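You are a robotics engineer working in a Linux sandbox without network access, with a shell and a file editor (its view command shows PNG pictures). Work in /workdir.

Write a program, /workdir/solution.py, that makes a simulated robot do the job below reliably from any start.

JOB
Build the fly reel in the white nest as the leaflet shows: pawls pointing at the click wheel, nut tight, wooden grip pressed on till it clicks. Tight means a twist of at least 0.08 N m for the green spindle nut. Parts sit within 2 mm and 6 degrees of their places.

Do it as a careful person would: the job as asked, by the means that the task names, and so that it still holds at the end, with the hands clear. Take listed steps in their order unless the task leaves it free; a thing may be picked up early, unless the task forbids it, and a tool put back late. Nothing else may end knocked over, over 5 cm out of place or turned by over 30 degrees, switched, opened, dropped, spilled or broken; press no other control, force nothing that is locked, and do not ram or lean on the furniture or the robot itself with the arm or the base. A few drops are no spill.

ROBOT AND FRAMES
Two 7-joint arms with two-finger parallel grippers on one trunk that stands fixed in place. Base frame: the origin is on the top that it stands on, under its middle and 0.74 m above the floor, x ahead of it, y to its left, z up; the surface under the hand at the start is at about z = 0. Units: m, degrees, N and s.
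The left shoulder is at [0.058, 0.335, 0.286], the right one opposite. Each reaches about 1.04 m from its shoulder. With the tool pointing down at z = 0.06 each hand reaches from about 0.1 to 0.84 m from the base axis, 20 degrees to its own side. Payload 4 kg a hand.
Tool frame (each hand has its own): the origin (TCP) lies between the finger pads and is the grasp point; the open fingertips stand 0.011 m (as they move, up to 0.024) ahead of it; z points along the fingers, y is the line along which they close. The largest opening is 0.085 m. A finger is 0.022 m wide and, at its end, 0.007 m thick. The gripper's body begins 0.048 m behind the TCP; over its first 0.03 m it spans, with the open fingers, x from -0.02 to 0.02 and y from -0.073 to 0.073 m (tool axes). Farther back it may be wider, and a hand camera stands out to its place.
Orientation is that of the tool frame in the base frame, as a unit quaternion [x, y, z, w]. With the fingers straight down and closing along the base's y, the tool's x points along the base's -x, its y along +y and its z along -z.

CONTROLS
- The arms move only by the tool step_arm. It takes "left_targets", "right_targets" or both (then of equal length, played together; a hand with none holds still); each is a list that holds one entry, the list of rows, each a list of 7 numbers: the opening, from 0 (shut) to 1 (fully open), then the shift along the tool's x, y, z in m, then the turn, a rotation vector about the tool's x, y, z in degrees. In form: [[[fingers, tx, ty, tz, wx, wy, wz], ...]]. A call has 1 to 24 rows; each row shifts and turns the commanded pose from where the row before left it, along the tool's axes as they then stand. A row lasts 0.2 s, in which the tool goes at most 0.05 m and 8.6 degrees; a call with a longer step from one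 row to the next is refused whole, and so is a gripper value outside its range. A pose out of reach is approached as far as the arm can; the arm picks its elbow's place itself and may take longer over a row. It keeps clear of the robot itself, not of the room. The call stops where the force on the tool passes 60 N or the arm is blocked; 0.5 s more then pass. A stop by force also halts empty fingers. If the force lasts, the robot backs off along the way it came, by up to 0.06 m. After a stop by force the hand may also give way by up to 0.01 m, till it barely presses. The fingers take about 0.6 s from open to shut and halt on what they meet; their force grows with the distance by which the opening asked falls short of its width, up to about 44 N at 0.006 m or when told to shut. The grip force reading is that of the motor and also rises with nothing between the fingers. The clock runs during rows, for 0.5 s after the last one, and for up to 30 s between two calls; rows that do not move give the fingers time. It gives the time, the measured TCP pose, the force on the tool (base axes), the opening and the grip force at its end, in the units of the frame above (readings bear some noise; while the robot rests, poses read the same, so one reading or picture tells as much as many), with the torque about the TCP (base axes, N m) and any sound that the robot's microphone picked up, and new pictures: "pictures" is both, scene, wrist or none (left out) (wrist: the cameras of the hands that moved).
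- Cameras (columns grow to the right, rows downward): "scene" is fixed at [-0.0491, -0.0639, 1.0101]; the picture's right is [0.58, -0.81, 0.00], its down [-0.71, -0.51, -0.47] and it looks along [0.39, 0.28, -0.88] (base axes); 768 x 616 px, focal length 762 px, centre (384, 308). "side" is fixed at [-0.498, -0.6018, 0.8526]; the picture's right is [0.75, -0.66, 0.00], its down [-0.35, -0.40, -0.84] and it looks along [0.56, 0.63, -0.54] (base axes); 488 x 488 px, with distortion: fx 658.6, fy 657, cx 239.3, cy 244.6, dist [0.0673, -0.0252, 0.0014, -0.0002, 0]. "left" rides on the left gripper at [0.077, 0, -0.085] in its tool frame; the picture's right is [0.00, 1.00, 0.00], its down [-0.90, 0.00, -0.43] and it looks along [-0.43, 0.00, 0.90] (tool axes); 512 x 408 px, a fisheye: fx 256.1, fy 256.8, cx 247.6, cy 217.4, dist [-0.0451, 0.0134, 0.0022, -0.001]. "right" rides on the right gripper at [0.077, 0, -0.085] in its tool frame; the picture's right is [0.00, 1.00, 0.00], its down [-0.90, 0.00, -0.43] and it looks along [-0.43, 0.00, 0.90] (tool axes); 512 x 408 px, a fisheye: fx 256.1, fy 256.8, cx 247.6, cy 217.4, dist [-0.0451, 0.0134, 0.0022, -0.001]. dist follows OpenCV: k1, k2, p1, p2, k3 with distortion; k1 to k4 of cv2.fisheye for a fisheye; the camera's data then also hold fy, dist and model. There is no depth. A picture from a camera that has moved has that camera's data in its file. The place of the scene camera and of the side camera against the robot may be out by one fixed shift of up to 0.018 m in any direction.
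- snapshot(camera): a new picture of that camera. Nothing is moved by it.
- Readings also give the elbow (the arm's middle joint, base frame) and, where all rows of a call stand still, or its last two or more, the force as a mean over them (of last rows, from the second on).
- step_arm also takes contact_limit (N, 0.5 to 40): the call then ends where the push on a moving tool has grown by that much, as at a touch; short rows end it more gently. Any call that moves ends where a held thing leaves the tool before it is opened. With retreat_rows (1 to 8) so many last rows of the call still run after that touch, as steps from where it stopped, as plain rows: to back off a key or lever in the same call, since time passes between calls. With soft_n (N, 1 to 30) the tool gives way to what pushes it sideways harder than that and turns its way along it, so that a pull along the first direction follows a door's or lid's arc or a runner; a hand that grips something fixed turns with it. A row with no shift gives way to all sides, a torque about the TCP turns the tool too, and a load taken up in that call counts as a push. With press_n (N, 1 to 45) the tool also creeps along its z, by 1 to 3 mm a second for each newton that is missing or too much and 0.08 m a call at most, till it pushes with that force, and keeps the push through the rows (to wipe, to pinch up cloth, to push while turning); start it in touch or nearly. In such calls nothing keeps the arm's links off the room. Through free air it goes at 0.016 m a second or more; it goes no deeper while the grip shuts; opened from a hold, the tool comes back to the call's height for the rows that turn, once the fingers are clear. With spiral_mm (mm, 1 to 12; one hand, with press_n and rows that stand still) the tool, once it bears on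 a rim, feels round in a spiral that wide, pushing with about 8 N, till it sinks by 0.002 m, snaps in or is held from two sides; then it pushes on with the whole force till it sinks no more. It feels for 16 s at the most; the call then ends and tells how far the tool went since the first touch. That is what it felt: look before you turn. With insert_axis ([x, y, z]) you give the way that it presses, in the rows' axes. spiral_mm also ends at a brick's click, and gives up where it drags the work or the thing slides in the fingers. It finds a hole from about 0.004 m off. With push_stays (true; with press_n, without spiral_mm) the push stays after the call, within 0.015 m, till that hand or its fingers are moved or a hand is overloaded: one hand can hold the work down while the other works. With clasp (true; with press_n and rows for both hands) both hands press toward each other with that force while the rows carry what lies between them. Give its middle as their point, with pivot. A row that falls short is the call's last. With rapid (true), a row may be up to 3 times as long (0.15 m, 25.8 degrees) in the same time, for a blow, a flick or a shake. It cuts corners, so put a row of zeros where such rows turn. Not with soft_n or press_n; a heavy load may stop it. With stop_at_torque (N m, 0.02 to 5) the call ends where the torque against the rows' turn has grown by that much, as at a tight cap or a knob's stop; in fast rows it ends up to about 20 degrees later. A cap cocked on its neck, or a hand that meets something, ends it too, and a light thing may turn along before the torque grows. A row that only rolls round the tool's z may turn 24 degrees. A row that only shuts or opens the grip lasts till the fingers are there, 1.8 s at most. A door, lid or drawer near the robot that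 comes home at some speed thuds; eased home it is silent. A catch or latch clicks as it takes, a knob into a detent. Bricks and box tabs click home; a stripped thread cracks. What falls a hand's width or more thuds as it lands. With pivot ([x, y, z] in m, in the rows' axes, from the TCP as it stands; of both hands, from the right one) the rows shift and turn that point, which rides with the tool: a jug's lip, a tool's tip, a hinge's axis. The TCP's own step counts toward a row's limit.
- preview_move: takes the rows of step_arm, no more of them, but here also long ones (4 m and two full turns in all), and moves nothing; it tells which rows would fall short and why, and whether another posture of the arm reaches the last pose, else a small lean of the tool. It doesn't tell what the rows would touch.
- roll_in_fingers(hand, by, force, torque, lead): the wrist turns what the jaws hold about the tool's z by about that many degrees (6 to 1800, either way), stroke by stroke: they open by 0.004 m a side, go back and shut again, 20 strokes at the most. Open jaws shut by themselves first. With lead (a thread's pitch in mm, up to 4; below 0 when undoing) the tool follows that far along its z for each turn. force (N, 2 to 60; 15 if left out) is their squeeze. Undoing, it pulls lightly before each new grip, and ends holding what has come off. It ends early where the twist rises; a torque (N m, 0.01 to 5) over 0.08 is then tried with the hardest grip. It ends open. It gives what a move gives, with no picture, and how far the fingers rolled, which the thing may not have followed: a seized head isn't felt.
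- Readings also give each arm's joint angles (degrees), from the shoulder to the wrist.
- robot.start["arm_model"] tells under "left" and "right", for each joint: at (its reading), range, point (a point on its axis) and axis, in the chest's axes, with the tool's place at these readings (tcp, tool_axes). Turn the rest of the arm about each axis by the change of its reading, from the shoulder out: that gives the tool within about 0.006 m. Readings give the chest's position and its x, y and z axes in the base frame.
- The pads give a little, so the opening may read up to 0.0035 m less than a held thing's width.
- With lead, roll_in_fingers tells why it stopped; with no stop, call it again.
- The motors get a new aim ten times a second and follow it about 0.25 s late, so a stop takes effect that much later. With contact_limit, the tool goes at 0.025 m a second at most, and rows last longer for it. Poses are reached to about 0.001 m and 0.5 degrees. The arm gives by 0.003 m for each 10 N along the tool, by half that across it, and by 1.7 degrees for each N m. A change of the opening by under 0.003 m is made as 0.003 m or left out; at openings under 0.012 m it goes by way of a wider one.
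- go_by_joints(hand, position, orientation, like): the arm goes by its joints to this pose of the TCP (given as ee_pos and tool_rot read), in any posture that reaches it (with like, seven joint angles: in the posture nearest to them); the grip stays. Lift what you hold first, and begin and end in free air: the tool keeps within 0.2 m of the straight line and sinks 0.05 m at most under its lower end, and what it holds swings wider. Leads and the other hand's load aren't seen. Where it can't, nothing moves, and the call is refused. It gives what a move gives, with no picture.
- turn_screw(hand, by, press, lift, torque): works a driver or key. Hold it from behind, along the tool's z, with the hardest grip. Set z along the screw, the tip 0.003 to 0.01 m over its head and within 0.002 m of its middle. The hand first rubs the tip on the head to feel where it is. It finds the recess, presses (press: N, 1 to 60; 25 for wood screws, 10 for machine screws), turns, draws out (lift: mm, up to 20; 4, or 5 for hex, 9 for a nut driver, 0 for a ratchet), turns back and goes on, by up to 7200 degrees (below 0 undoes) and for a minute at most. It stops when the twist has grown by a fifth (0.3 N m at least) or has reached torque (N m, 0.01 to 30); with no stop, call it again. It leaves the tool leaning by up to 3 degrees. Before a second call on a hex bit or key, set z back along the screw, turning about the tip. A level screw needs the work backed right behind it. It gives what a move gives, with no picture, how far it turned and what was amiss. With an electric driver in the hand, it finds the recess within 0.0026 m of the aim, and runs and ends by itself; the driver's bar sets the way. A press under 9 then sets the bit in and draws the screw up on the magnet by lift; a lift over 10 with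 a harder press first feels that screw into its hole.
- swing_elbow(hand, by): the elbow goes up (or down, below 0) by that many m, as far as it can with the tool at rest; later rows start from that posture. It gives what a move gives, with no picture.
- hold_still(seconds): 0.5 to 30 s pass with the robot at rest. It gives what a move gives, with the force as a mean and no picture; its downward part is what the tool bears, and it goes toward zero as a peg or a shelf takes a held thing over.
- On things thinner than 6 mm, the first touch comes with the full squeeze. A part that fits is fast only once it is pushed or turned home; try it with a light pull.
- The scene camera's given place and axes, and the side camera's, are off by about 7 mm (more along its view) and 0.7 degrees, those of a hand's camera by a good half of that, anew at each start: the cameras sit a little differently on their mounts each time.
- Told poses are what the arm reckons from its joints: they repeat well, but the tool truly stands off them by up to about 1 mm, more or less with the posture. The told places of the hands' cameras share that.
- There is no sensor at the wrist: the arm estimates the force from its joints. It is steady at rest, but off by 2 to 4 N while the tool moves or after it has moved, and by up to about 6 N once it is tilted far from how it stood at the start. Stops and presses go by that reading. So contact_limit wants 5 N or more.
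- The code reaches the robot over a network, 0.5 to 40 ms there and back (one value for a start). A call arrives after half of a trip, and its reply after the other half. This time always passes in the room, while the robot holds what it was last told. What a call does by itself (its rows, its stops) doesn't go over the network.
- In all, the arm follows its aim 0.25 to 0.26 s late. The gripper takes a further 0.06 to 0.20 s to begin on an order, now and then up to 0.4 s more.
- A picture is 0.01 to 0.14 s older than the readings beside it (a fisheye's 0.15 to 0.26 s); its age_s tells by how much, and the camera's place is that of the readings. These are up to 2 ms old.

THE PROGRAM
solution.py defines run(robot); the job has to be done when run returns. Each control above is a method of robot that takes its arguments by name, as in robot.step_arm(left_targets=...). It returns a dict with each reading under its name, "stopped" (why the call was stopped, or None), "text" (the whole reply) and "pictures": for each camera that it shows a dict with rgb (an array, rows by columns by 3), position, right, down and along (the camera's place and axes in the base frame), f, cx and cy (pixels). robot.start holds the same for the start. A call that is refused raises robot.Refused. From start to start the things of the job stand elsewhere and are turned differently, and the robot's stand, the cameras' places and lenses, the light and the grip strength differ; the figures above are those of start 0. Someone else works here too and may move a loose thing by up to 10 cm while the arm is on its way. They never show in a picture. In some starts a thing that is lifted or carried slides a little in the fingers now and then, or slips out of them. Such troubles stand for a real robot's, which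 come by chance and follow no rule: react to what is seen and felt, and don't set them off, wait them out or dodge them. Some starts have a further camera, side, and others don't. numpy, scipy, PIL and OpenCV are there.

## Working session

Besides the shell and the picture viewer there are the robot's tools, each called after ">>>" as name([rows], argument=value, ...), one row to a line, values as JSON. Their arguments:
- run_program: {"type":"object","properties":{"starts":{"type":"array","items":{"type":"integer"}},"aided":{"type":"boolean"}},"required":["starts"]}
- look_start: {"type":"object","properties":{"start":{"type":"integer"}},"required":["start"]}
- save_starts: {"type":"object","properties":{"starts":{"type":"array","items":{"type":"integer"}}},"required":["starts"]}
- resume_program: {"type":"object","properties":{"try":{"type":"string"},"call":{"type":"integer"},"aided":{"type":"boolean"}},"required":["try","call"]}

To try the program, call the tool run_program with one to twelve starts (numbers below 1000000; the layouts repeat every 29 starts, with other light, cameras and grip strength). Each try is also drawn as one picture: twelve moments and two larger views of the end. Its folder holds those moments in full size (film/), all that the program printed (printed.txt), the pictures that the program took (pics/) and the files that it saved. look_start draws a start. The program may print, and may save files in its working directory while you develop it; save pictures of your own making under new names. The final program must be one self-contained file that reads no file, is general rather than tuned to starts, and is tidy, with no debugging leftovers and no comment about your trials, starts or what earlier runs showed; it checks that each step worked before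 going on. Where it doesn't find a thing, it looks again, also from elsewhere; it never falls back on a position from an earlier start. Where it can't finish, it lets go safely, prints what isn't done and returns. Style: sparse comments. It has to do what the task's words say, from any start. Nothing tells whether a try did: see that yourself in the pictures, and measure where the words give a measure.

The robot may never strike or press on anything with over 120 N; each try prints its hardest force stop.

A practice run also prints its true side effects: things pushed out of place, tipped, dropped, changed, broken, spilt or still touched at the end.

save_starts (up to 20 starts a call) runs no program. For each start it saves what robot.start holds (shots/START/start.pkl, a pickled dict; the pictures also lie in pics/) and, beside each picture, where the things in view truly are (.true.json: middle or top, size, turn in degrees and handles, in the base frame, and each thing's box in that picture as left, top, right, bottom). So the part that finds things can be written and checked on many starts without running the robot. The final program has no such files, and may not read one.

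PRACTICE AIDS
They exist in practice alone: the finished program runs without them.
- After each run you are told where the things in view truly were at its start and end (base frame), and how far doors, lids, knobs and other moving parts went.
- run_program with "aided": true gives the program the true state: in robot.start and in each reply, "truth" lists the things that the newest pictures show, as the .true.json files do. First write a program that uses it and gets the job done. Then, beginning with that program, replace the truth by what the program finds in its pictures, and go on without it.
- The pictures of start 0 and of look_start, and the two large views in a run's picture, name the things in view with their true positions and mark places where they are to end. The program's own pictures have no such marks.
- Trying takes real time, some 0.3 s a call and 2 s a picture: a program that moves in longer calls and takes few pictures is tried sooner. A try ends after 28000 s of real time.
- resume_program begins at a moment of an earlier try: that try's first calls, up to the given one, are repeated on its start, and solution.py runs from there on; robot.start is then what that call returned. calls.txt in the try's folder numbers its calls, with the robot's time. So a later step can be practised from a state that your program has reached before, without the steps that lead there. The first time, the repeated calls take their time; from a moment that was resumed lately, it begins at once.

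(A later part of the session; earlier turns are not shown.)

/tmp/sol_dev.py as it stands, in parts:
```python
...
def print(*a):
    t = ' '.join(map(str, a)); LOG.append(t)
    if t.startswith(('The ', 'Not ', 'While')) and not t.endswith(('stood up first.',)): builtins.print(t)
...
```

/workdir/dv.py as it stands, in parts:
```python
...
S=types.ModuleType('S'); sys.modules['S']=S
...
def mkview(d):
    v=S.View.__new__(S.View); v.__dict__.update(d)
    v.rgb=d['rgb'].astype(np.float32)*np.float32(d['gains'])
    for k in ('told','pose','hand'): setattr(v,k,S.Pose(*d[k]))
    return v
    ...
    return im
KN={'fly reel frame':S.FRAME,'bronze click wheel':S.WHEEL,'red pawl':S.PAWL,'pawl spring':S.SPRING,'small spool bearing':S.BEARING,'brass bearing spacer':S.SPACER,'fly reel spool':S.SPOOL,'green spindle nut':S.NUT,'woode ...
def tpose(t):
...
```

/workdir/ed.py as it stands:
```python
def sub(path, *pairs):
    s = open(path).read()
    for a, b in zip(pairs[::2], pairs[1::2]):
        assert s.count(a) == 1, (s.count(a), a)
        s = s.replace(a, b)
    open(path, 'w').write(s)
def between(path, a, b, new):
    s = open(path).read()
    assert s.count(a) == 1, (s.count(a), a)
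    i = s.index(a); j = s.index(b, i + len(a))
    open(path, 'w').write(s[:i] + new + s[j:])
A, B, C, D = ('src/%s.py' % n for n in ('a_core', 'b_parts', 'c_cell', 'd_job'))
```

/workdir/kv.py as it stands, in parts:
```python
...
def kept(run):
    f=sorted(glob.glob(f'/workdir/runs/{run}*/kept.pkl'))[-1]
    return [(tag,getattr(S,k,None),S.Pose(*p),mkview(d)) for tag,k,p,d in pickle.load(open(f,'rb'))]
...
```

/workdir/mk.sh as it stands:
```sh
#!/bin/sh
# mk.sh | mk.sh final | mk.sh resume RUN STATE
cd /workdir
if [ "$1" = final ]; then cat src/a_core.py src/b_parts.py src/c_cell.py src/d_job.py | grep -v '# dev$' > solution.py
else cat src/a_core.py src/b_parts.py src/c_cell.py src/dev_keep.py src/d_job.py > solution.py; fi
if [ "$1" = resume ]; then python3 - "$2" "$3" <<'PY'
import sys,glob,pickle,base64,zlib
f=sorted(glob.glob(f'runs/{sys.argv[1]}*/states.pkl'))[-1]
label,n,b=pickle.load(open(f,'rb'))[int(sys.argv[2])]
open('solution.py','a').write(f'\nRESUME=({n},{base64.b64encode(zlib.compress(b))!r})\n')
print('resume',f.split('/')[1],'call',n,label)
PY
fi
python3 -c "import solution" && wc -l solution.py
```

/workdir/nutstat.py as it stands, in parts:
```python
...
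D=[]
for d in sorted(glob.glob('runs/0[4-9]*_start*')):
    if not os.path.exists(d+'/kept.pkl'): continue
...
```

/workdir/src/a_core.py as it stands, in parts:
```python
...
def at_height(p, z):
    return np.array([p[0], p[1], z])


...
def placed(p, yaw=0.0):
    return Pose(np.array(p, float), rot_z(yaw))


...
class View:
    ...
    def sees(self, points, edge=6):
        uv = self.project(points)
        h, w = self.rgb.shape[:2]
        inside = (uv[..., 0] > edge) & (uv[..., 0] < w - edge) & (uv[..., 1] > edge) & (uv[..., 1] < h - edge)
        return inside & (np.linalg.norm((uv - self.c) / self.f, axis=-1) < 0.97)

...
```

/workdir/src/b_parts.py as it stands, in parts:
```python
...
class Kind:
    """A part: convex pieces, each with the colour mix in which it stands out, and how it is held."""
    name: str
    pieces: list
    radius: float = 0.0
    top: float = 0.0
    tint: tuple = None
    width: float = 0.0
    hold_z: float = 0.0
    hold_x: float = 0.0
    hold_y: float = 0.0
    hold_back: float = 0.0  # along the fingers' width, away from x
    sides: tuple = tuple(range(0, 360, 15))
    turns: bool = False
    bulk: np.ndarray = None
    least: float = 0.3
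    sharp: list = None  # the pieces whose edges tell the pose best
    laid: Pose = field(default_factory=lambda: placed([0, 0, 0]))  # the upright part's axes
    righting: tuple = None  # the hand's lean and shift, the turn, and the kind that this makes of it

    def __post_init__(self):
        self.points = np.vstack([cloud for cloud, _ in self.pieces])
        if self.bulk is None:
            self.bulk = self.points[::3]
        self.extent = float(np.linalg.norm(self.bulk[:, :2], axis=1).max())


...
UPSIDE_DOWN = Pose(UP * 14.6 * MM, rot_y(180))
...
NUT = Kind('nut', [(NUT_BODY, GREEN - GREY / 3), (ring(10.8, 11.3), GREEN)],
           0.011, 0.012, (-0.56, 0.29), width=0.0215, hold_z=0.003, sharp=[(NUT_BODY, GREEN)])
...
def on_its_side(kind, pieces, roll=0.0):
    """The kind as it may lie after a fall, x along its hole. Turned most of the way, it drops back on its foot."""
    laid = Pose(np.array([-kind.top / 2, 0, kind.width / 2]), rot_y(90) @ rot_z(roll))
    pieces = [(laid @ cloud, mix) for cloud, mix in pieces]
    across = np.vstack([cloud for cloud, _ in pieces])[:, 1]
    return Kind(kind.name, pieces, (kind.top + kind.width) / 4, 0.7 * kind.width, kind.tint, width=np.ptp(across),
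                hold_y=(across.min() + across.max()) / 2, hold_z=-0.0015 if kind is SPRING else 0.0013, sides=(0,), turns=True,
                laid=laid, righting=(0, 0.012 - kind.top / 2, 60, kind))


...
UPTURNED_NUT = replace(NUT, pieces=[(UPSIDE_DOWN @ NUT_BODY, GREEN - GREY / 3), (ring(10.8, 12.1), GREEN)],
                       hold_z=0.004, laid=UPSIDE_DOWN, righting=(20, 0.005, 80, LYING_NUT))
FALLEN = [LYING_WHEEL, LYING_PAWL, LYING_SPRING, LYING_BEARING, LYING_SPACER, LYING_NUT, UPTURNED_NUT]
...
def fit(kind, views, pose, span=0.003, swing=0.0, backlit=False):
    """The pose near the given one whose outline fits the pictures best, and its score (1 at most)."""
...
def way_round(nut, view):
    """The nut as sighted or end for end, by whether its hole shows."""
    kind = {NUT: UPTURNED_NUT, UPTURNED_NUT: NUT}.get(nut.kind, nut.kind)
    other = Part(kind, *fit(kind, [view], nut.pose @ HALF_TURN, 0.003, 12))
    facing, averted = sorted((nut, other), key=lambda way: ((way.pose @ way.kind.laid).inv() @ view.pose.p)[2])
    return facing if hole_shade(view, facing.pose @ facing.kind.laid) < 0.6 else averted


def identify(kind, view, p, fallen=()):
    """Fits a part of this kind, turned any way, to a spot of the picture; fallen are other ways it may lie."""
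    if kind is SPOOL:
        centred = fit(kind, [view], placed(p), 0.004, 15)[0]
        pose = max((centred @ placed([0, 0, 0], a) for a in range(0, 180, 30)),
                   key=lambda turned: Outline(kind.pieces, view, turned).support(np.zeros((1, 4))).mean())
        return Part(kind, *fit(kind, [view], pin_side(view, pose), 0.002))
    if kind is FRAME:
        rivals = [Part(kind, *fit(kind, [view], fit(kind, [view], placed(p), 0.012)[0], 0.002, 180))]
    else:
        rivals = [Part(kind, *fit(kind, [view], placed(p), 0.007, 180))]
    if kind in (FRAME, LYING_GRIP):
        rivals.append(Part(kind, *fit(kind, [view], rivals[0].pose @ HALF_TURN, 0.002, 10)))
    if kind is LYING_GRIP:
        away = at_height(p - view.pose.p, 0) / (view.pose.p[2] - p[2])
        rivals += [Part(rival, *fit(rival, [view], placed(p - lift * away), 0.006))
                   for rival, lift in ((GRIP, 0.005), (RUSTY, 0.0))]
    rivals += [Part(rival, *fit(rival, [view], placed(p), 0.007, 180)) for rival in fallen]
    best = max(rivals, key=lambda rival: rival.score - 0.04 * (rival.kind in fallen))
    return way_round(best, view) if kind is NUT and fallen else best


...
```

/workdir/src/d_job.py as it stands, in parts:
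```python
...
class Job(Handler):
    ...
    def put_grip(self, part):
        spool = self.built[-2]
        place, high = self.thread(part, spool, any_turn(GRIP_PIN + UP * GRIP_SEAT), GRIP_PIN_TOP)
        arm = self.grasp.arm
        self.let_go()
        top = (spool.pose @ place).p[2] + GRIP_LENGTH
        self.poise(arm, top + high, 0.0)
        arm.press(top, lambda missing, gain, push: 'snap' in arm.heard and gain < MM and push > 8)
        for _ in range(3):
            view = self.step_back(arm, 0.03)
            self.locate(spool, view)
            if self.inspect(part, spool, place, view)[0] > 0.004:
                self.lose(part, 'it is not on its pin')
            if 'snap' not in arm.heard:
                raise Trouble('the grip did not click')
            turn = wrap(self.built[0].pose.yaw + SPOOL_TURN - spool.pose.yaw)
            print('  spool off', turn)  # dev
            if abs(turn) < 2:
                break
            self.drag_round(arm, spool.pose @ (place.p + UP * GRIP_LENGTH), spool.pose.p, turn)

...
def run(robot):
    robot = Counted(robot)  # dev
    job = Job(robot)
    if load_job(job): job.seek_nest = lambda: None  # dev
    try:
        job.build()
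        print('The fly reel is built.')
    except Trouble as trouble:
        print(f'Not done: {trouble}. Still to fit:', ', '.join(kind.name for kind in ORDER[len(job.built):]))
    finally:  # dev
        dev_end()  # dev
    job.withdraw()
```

```bash
cd /workdir && python3 - <<'E'
from ed import *
sub(B,"facing.pose @ facing.kind.laid) < 0.6 else","facing.pose @ facing.kind.laid) < 0.7 else")
E
./mk.sh; cat kv.py | head -30
cat > t.py <<'E'
from kv import *
import collections
from dataclasses import replace
G=collections.defaultdict(list)
SIL=replace(S.NUT,pieces=S.NUT.pieces[:1]); SILD=replace(S.UPTURNED_NUT,pieces=S.UPTURNED_NUT.pieces[:1])
for d in sorted(glob.glob('runs/0[4-9]*_start*'))[int(sys.argv[1])::2]:
    if not os.path.exists(d+'/kept.pkl'): continue
    for i,(tag,k,p,v) in enumerate(pickle.load(open(d+'/kept.pkl','rb'))):
        if tag=='survey' or tag in('take','down') and 'NUT' in k:
            T=[t for t in v.get('truth') or [] if t['name']=='green spindle nut' and 0<t['centre'][2]<0.013]
            if not T: continue
            t=T[0]; v=mkview(v); c=S.at_height(t['centre'],0)
            if not v.sees(c,20): continue
            sc=[S.fit(kk,[v],S.placed(c),0.007,180)[1] for kk in (S.NUT,S.UPTURNED_NUT,SIL,SILD,S.LYING_NUT)]
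            G[tag,int(round(t['tilt']/90))].append(sc+[np.linalg.norm(v.pose.p-c)])
pickle.dump(dict(G),open(f'/tmp/g{sys.argv[1]}.pkl','wb'))
E
(python3 t.py 0 & python3 t.py 1; wait)
python3 - <<'E'
import pickle,numpy as np,collections
np.set_printoptions(precision=2,suppress=True)
G=collections.defaultdict(list)
for i in (0,1):
    for k,v in pickle.load(open(f'/tmp/g{i}.pkl','rb')).items(): G[k]+=v
for k,v in sorted(G.items()):
    v=np.array(v); 
    print(k,len(v),'mean',v.mean(0))
    print('   lying-full',np.percentile(v[:,4]-v[:,:2].max(1),[0,10,50,90,100]),' lying-sil',np.percentile(v[:,4]-v[:,2:4].max(1),[0,10,50,90,100]))
E
```

```text
1757 solution.py
from dv import *
def kept(run):
    f=sorted(glob.glob(f'/workdir/runs/{run}*/kept.pkl'))[-1]
    return [(tag,getattr(S,k,None),S.Pose(*p),mkview(d)) for tag,k,p,d in pickle.load(open(f,'rb'))]
if __name__=='__main__':
    K=kept(sys.argv[1]); a=int(sys.argv[2]) if len(sys.argv)>2 else 0; b=int(sys.argv[3]) if len(sys.argv)>3 else a+30
    tags=sys.argv[4].split(',') if len(sys.argv)>4 else None
    ims=[]
    for i,(tag,k,p,v) in enumerate(K):
        if a<=i<b and (not tags or tag in tags):
            ims.append(draw(k,v,p,*((240,1) if k.radius>0.02 else (120,2) if k is S.SPRING else (80,3)),f'{i} {tag} {k.name}'))
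    print(len(K)); save('a',tile(ims,6))
('down', 0) 4 mean [0.48 0.48 0.48 0.49 0.42 0.17]
   lying-full [-0.11 -0.1  -0.07 -0.03 -0.03]  lying-sil [-0.08 -0.08 -0.07 -0.06 -0.06]
('down', 2) 1 mean [0.4  0.4  0.44 0.44 0.33 0.17]
   lying-full [-0.07 -0.07 -0.07 -0.07 -0.07]  lying-sil [-0.1 -0.1 -0.1 -0.1 -0.1]
('survey', 0) 413 mean [0.55 0.55 0.62 0.61 0.58 0.39]
   lying-full [-0.16 -0.08  0.05  0.11  0.21]  lying-sil [-0.16 -0.12 -0.02  0.01  0.15]
('survey', 1) 19 mean [0.36 0.36 0.44 0.43 0.57 0.36]
   lying-full [0.05 0.15 0.22 0.29 0.33]  lying-sil [0.01 0.03 0.16 0.21 0.26]
('take', 0) 101 mean [0.49 0.5  0.53 0.54 0.45 0.18]
   lying-full [-0.14 -0.09 -0.06 -0.01  0.09]  lying-sil [-0.15 -0.12 -0.09 -0.04 -0.  ]
('take', 1) 8 mean [0.34 0.35 0.35 0.35 0.51 0.19]
   lying-full [0.15 0.15 0.16 0.18 0.21]  lying-sil [0.14 0.14 0.16 0.18 0.18]
('take', 2) 2 mean [0.47 0.47 0.5  0.5  0.41 0.17]
   lying-full [-0.11 -0.1  -0.06 -0.03 -0.02]  lying-sil [-0.11 -0.11 -0.09 -0.08 -0.08]
```

```bash
cd /workdir && python3 - <<'E'
from ed import *
sub(B,"    least: float = 0.3\n","    least: float = 0.3\n    handicap: float = 0.0  # by how much it has to fit better than the part as it was laid out\n",
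"                laid=laid, righting=(0, 0.012 - kind.top / 2, 60, kind))","                handicap=0.11 if kind is NUT else 0.04, laid=laid, righting=(0, 0.012 - kind.top / 2, 60, kind))",
"hold_z=0.004, laid=UPSIDE_DOWN,","hold_z=0.004, handicap=0.04, laid=UPSIDE_DOWN,",
"rival.score - 0.04 * (rival.kind in fallen))","rival.score - rival.handicap)")
E
./mk.sh resume 057_start92 10; grep -n "" runs/057_start92*/log.txt | sed -n '/state 10/,/state 13/p' | cut -c1-220
```

```text
resume 057_start92 call 240 nut
1760 solution.py
153:== state 10 nut call 240
154:plan nut right [15. -0.] [ 4. -0.] [ 0.    0.   26.96] 22 0.0 [ 43.  41. -29.  89.  22.  56. -60.]
155:  seen [-0.32 -0.23] 0.0 0.47
156:  seen [-0.06  0.06] 0.0 0.42
157:  down [ 0.26 -0.56  0.34] False [0.5 0.  0.9]
158:  closed 0.0211 0.37 [ 0.05 -0.18 -0.87] 0.0
159:  carried 0.0211 0.37 [-0.37 -0.03  0.  ] 0.0
160:  base [-0.33 -0.14] -0.19 0.63
161:   settle 10 [-0.24  0.02  0.37]
162:  settled [-0.22  0.07  3.57]
163:  placed [-2.14  1.79] -20.8 0.01
164:The nut once more: it fell off the spindle.
165:== state 11 nut call 264
166:stock 2 / 2 [('nut', 172, 138, 0, 0.62), ('grip', 438, 103, 0, 0.58)]
167:   unwound [-58.8, 27.3, 20.3, 64.0, -8.9, 90.3, -37.9]
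168:plan nut right [151.  -0.] [150. -60.] [ 6.    0.   25.25] 22 3.2 [ 32.  30. -32.  64.  15.  91. -56.]
169:  seen [-0.77  1.11] 161.7 0.36
170:The nut once more: it lay elsewhere.
171:== state 12 nut call 291
172:plan nut right [-47.  -0.] [-60. -60.] [ 6.    0.   25.25] 22 1.8 [ 46.  49. -55.  94.  45.  61.  37.]
173:  seen [ 1.56 -2.22] -167.4 0.45
174:The nut once more: it lay elsewhere.
175:== state 13 nut call 295
```

>>> resume_program(try="057_start92", call=240, aided=true)

```text
start 92: the program crashed; ended at 660 s after 22 calls; force stops 0; side effects: none; picture: runs/061_start92/film.png
truly, at the start (base frame, m): fly reel frame middle [0.237, 0.342, 0.031], turned 34.0 degrees; bronze click wheel middle [0.222, -0.038, 0.004], turned -108.0 degrees; red pawl middle [0.373, -0.02, 0.004], turned 49.0 degrees; pawl spring middle [0.107, 0.094, 0.004], turned 84.0 degrees; small spool bearing middle [0.205, 0.223, 0.004], turned 109.0 degrees; red pawl middle [0.269, -0.113, 0.004], turned -103.0 degrees; pawl spring middle [0.109, 0.2, 0.004], turned 95.0 degrees; small spool bearing middle [0.041, 0.144, 0.004], turned -167.0 degrees; brass bearing spacer middle [0.199, 0.082, 0.007], turned -25.0 degrees; fly reel spool middle [0.362, -0.116, 0.02], turned -108.0 degrees; green spindle nut middle [0.267, 0.222, 0.007], turned -83.0 degrees; wooden grip middle [0.438, 0.104, 0.007], turned 25.0 degrees; care kit leaflet middle [0.48, 0.683, 0.133], turned -86.0 degrees; fly reel leaflet middle [0.579, 0.061, 0.133], turned -86.0 degrees; care kit case middle [0.225, 0.621, 0.012], turned -86.0 degrees; knurled rotor nut middle [0.368, -0.231, 0.007], turned -86.0 degrees
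truly, at the end (base frame, m): fly reel frame middle [0.312, 0.111, 0.037], turned -86.0 degrees; fly reel spool middle [0.304, 0.111, 0.041], turned -86.0 degrees; green spindle nut middle [0.304, 0.11, 0.066], turned -87.0 degrees; wooden grip middle [0.438, 0.104, 0.007], turned 25.0 degrees; fly reel leaflet middle [0.579, 0.061, 0.133], turned -86.0 degrees; orange wax stick middle [0.096, 0.81, 0.028], turned -86.0 degrees; knurled rotor nut middle [0.368, -0.231, 0.007], turned -86.0 degrees; gear brush middle [0.028, 0.785, 0.045], turned -86.0 degrees; rusty bearing middle [0.298, -0.236, 0.006], turned -86.0 degrees; green cleaner flask middle [0.024, 0.841, 0.04], turned -86.0 degrees; care kit leaflet middle [0.48, 0.683, 0.133], turned -86.0 degrees; winged drag nut middle [0.421, -0.278, 0.01], turned -86.0 degrees; yellow grease jar middle [0.032, 0.726, 0.021], turned -86.0 degrees; pink swab carton middle [0.037, 0.651, 0.031], turned -86.0 degrees; care kit case middle [0.225, 0.621, 0.012], turned -86.0 degrees; bearing retainer middle [0.352, -0.293, 0.005], turned -86.0 degrees
The verdict: 3 seen; frame z 0.037 tilt 0 odd: [('wooden grip', np.float64(145.6), 0, 86)]
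Traceback (most recent call last):
  File "solution.py", line 1752, in run
    job.build()
    ~~~~~~~~~^^
  File "solution.py", line 1729, in build
    self.step(needed)
    ~~~~~~~~~^^^^^^^^
  File "solution.py", line 1712, in step
    self.stand_up(part)
    ~~~~~~~~~~~~~^^^^^^
  File "solution.py", line 1457, in stand_up
    self.set_down(targets[self.pick_for(part, targets, [replace(hold, cost=1.5)])], result)
                          ~~~~~~~~~~~~~^^^^^^^^^^^^^^^^^^^^^^^^^^^^^^^^^^^^^^^^^^
  File "solution.py", line 1447, in pick_for
    arm, hold, i = not self.perched(part) and self.plan(part, targets, holds, 10) or self.fetch(part, targets, holds)
                                                                                     ~~~~~~~~~~^^^^^^^^^^^^^^^^^^^^^^
  File "solution.py", line 1439, in fetch
    self.take(arm, part, hold)
    ~~~~~~~~~^^^^^^^^^^^^^^^^^
  File "solution.py", line 1273, in take
    seen.append(self.find_again(part, view, near))
                ~~~~~~~~~~~~~~~^^^^^^^^^^^^^^^^^^
  File "solution.py", line 1040, in find_again
    sighted = [seen for seen in self.sightings(part.kind, view, part.pose.p, 0.014 if sure else 0.14)
                                ~~~~~~~~~~~~~~^^^^^^^^^^^^^^^^^^^^^^^^^^^^^^^^^^^^^^^^^^^^^^^^^^^^^^^
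  File "solution.py", line 998, in sightings
    found = [replace(identify(kind, view, p, fallen), slant=(view.pose.p - p) / (view.pose.p[2] - p[2] - kind.top))
                     ~~~~~~~~^^^^^^^^^^^^^^^^^^^^^^^
  File "solution.py", line 725, in identify
    best = max(rivals, key=lambda rival: rival.score - rival.handicap)
  File "solution.py", line 725, in <lambda>
    best = max(rivals, key=lambda rival: rival.score - rival.handicap)
                                                       ^^^^^^^^^^^^^^
AttributeError: 'Part' object has no attribute 'handicap'
```

```bash
cd /workdir && python3 - <<'E'
from ed import *
sub(B,"rival.score - rival.handicap)","rival.score - rival.kind.handicap)")
sub(D,"    except Trouble as trouble:\n","    except (Trouble, robot.Refused) as trouble:\n")
E
sed -n '1,16p' runs/061_start92*/log.txt | cut -c1-220; ./mk.sh resume 057_start92 11
```

```text
== state 0 nut call 240
plan nut right [15. -0.] [ 4. -0.] [ 0.    0.   26.96] 22 0.0 [ 43.  41. -29.  89.  22.  56. -60.]
  seen [-0.43 -0.43] 0.0 0.53
  seen [0.   0.25] 0.0 0.46
  down [ 0.21 -0.15 -0.56] False [0.5 0.7 1.4]
  closed 0.0211 0.39 [-0.42 -0.2   0.36] -0.2
  carried 0.0211 0.49 [0.08 0.03 0.  ] -0.0
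  base [ 0.08 -0.  ] -0.13 0.62
   settle 0 [ 0.08  0.1  -0.49]
  settled [-0.15  0.32  3.  ]
  placed [-0.18  0.12] 1.0 0.6
  snapped by [-0.1   0.08  3.  ]
  rolled {'fingers rolled': 870.0, 'strokes': 6} 1.7
  rolled {'fingers rolled': 900.0, 'strokes': 6} 3.1
  rolled {'stopped': 'the twist at the wrist rose to the torque asked for', 'fingers rolled': 373.0, 'strokes': 5} 4.4
  base [ 0.15 -1.98] 0.2 0.8
resume 057_start92 call 264 nut
1760 solution.py
```

>>> resume_program(try="057_start92", call=264, aided=true)

```text
start 92: the program ran to its end; ended at 923 s after 122 calls; force stops 0; side effects: none; picture: runs/062_start92/film.png
truly, at the start (base frame, m): fly reel frame middle [0.237, 0.342, 0.031], turned 34.0 degrees; bronze click wheel middle [0.222, -0.038, 0.004], turned -108.0 degrees; red pawl middle [0.373, -0.02, 0.004], turned 49.0 degrees; pawl spring middle [0.107, 0.094, 0.004], turned 84.0 degrees; small spool bearing middle [0.205, 0.223, 0.004], turned 109.0 degrees; red pawl middle [0.269, -0.113, 0.004], turned -103.0 degrees; pawl spring middle [0.109, 0.2, 0.004], turned 95.0 degrees; small spool bearing middle [0.041, 0.144, 0.004], turned -167.0 degrees; brass bearing spacer middle [0.199, 0.082, 0.007], turned -25.0 degrees; fly reel spool middle [0.362, -0.116, 0.02], turned -108.0 degrees; green spindle nut middle [0.267, 0.222, 0.007], turned -83.0 degrees; wooden grip middle [0.438, 0.104, 0.007], turned 25.0 degrees; care kit leaflet middle [0.48, 0.683, 0.133], turned -86.0 degrees; fly reel leaflet middle [0.579, 0.061, 0.133], turned -86.0 degrees; care kit case middle [0.225, 0.621, 0.012], turned -86.0 degrees; knurled rotor nut middle [0.368, -0.231, 0.007], turned -86.0 degrees
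truly, at the end (base frame, m): fly reel frame middle [0.312, 0.111, 0.037], turned -85.0 degrees; fly reel spool middle [0.304, 0.11, 0.041], turned -83.0 degrees; green spindle nut middle [0.304, 0.11, 0.066], turned 125.0 degrees; wooden grip middle [0.308, 0.072, 0.061], turned -123.0 degrees; orange wax stick middle [0.096, 0.81, 0.028], turned -86.0 degrees; gear brush middle [0.028, 0.785, 0.045], turned -86.0 degrees; care kit leaflet middle [0.48, 0.683, 0.133], turned -86.0 degrees; green cleaner flask middle [0.024, 0.841, 0.04], turned -86.0 degrees; yellow grease jar middle [0.032, 0.726, 0.021], turned -86.0 degrees; pink swab carton middle [0.037, 0.651, 0.031], turned -86.0 degrees; care kit case middle [0.225, 0.621, 0.012], turned -86.0 degrees; scrap tray middle [0.253, -0.543, 0.011], turned -86.0 degrees; white oiler middle [0.042, 0.583, 0.04], turned -86.0 degrees; surf reel spool middle [0.378, -0.531, 0.025], turned -86.0 degrees
The grip once more: it had to be moved first.
The fly reel is built.
The verdict: 4 seen; frame z 0.037 tilt 0 odd: []
```

```bash
cd /workdir && cat runs/062_start92*/log.txt | grep -v push | cut -c1-200
```

```text
== state 0 nut call 264
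stock 2 / 2 [('nut', 173, 138, 0, 0.65), ('grip', 439, 103, 0, 0.61)]
   unwound [-58.8, 27.4, 20.9, 63.6, -9.5, 90.7, -37.5]
plan nut right [142.  -0.] [150. -60.] [ 6.    0.   25.25] 22 3.3 [ 33.  30. -31.  63.  15.  91. -55.]
  seen [0.73 0.85] 0.9 0.45
  seen [-0.9   0.45] -1.2 0.38
  down [-0.41 -0.43  0.25] False [ 1.  -0.3  1.4]
  closed 0.0211 0.24 [ 0.4  -0.16 -0.57] -1.0
  carried 0.0211 0.44 [-0.03  0.08  0.  ] 0.0
  lowered [0.63 0.15 3.75] True [ 0.6 -0.7  2.8] 
  seen [ 8.43 -3.51] 0.0 0.56
The nut once more: it had to be stood up first.
== state 1 nut call 300
plan nut right [150.  -0.] [154.  -0.] [ 0.    0.   26.96] 22 0.0 [-17.  90. -74. 104.  30.  59.  91.]
  seen [ 1.16 -0.35] 0.0 0.54
  seen [ 0.22 -0.18] 0.0 0.39
  down [ 0.01 -0.18  0.04] False [0.4 0.4 0.7]
  closed 0.0211 0.27 [-0.42  0.5  -0.28] -0.1
  carried 0.0211 0.33 [ 0.05 -0.   -0.  ] 0.0
  base [ 0.62 -0.08] -0.19 0.57
   settle 12 [0.   0.25 0.76]
  settled [0.48 0.36 3.66]
  placed [-0.21  0.42] 1.2 0.39
  snapped by [ 0.67 -0.28  3.66]
  rolled {'fingers rolled': 1020.0, 'strokes': 6} 2.3
  rolled {'fingers rolled': 900.0, 'strokes': 6} 4.8
  rolled {'stopped': 'the twist at the wrist rose to the torque asked for', 'fingers rolled': 219.0, 'strokes': 4} 5.2
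  base [ 0.98 -1.61] 2.17 0.83
  placed [-0.06  0.25] -1.4 0.56
== state 2 grip call 330
plan grip right [190.  -0.] [75. -0.] [ 9.5  0.  25.4] 15 1.1 [ 56.  37.  -7.  89.   4.  54. -30.]
  seen [-1.16  0.55] -0.6 0.52
  seen [-0.14 -0.05] 0.2 0.35
  down [ 0.25  0.34 -0.1 ] False [-0.4 -0.7  1.5]
  closed 0.0157 0.17 [0.11 0.72 0.09] -1.7
  carried 0.0157 0.31 [0.01 1.01 0.  ] -8.9
  lowered [-1.03 -0.    3.1 ] True [-0.3 -1.1  1.9] 
  seen [-0.24 -0.56] -8.7 0.39
The grip once more: it had to be moved first.
== state 3 grip call 344
   unwound [-58.0, 27.1, 20.9, 64.2, -9.2, 90.0, -38.1]
plan grip left [261. -55.] [210.  31.] [21.01 -0.   24.19] 15 3.2 [ 24.  33. -50.  64.  25.  93. -63.]
  seen [-0.42 -1.08] -0.4 0.48
  seen [0.81 0.59] -0.7 0.46
  down [ 0.25  0.38 -0.59] False [ 0.3 -0.9 -1.8]
  closed 0.0157 0.37 [-0.41  0.18 -0.24] -0.8
  carried 0.0157 0.43 [ 0.55 -0.09  0.  ] 0.3
  lowered [0.11 0.3  2.32] True [0.3 1.  1. ] 
  seen [ 0.   -1.32] 0.0 0.49
The grip once more: it had to be stood up first.
== state 4 grip call 364
plan grip left [240.  -0.] [246.  -0.] [ 0.   0.  36.2] 15 0.1 [ 42.  56. -56. 105.  71.  82.  19.]
  seen [0.26 1.54] 0.0 0.46
  seen [0.5 0. ] 0.0 0.43
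  down [-0.35 -0.57 -0.4 ] False [0.2 1.7 0. ]
  closed 0.0157 0.29 [-0.28 -0.2   0.02] 0.1
  carried 0.0157 0.43 [-0.08 -0.16  0.  ] -0.0
  base [-0.91  0.72] 0.0 0.5
  lowered [-0.25 -1.03  2.72] True [-0.7  0.5  1.1] 
  base [0.77 0.27] 0.0 0.47
  placed [0.22 0.  ] 0.0 0.59
  spool off -1.8981402872241233
The fly reel is built.
The verdict: 4 seen; frame z 0.037 tilt 0 odd: []
```

```bash
cd /workdir && python3 - <<'E'
from ed import *
sub(D,"            if abs(turn) < 2:\n","            if abs(turn) < 1.6:\n")
E
./mk.sh; cp -r src src_v8
```

```text
1758 solution.py
```

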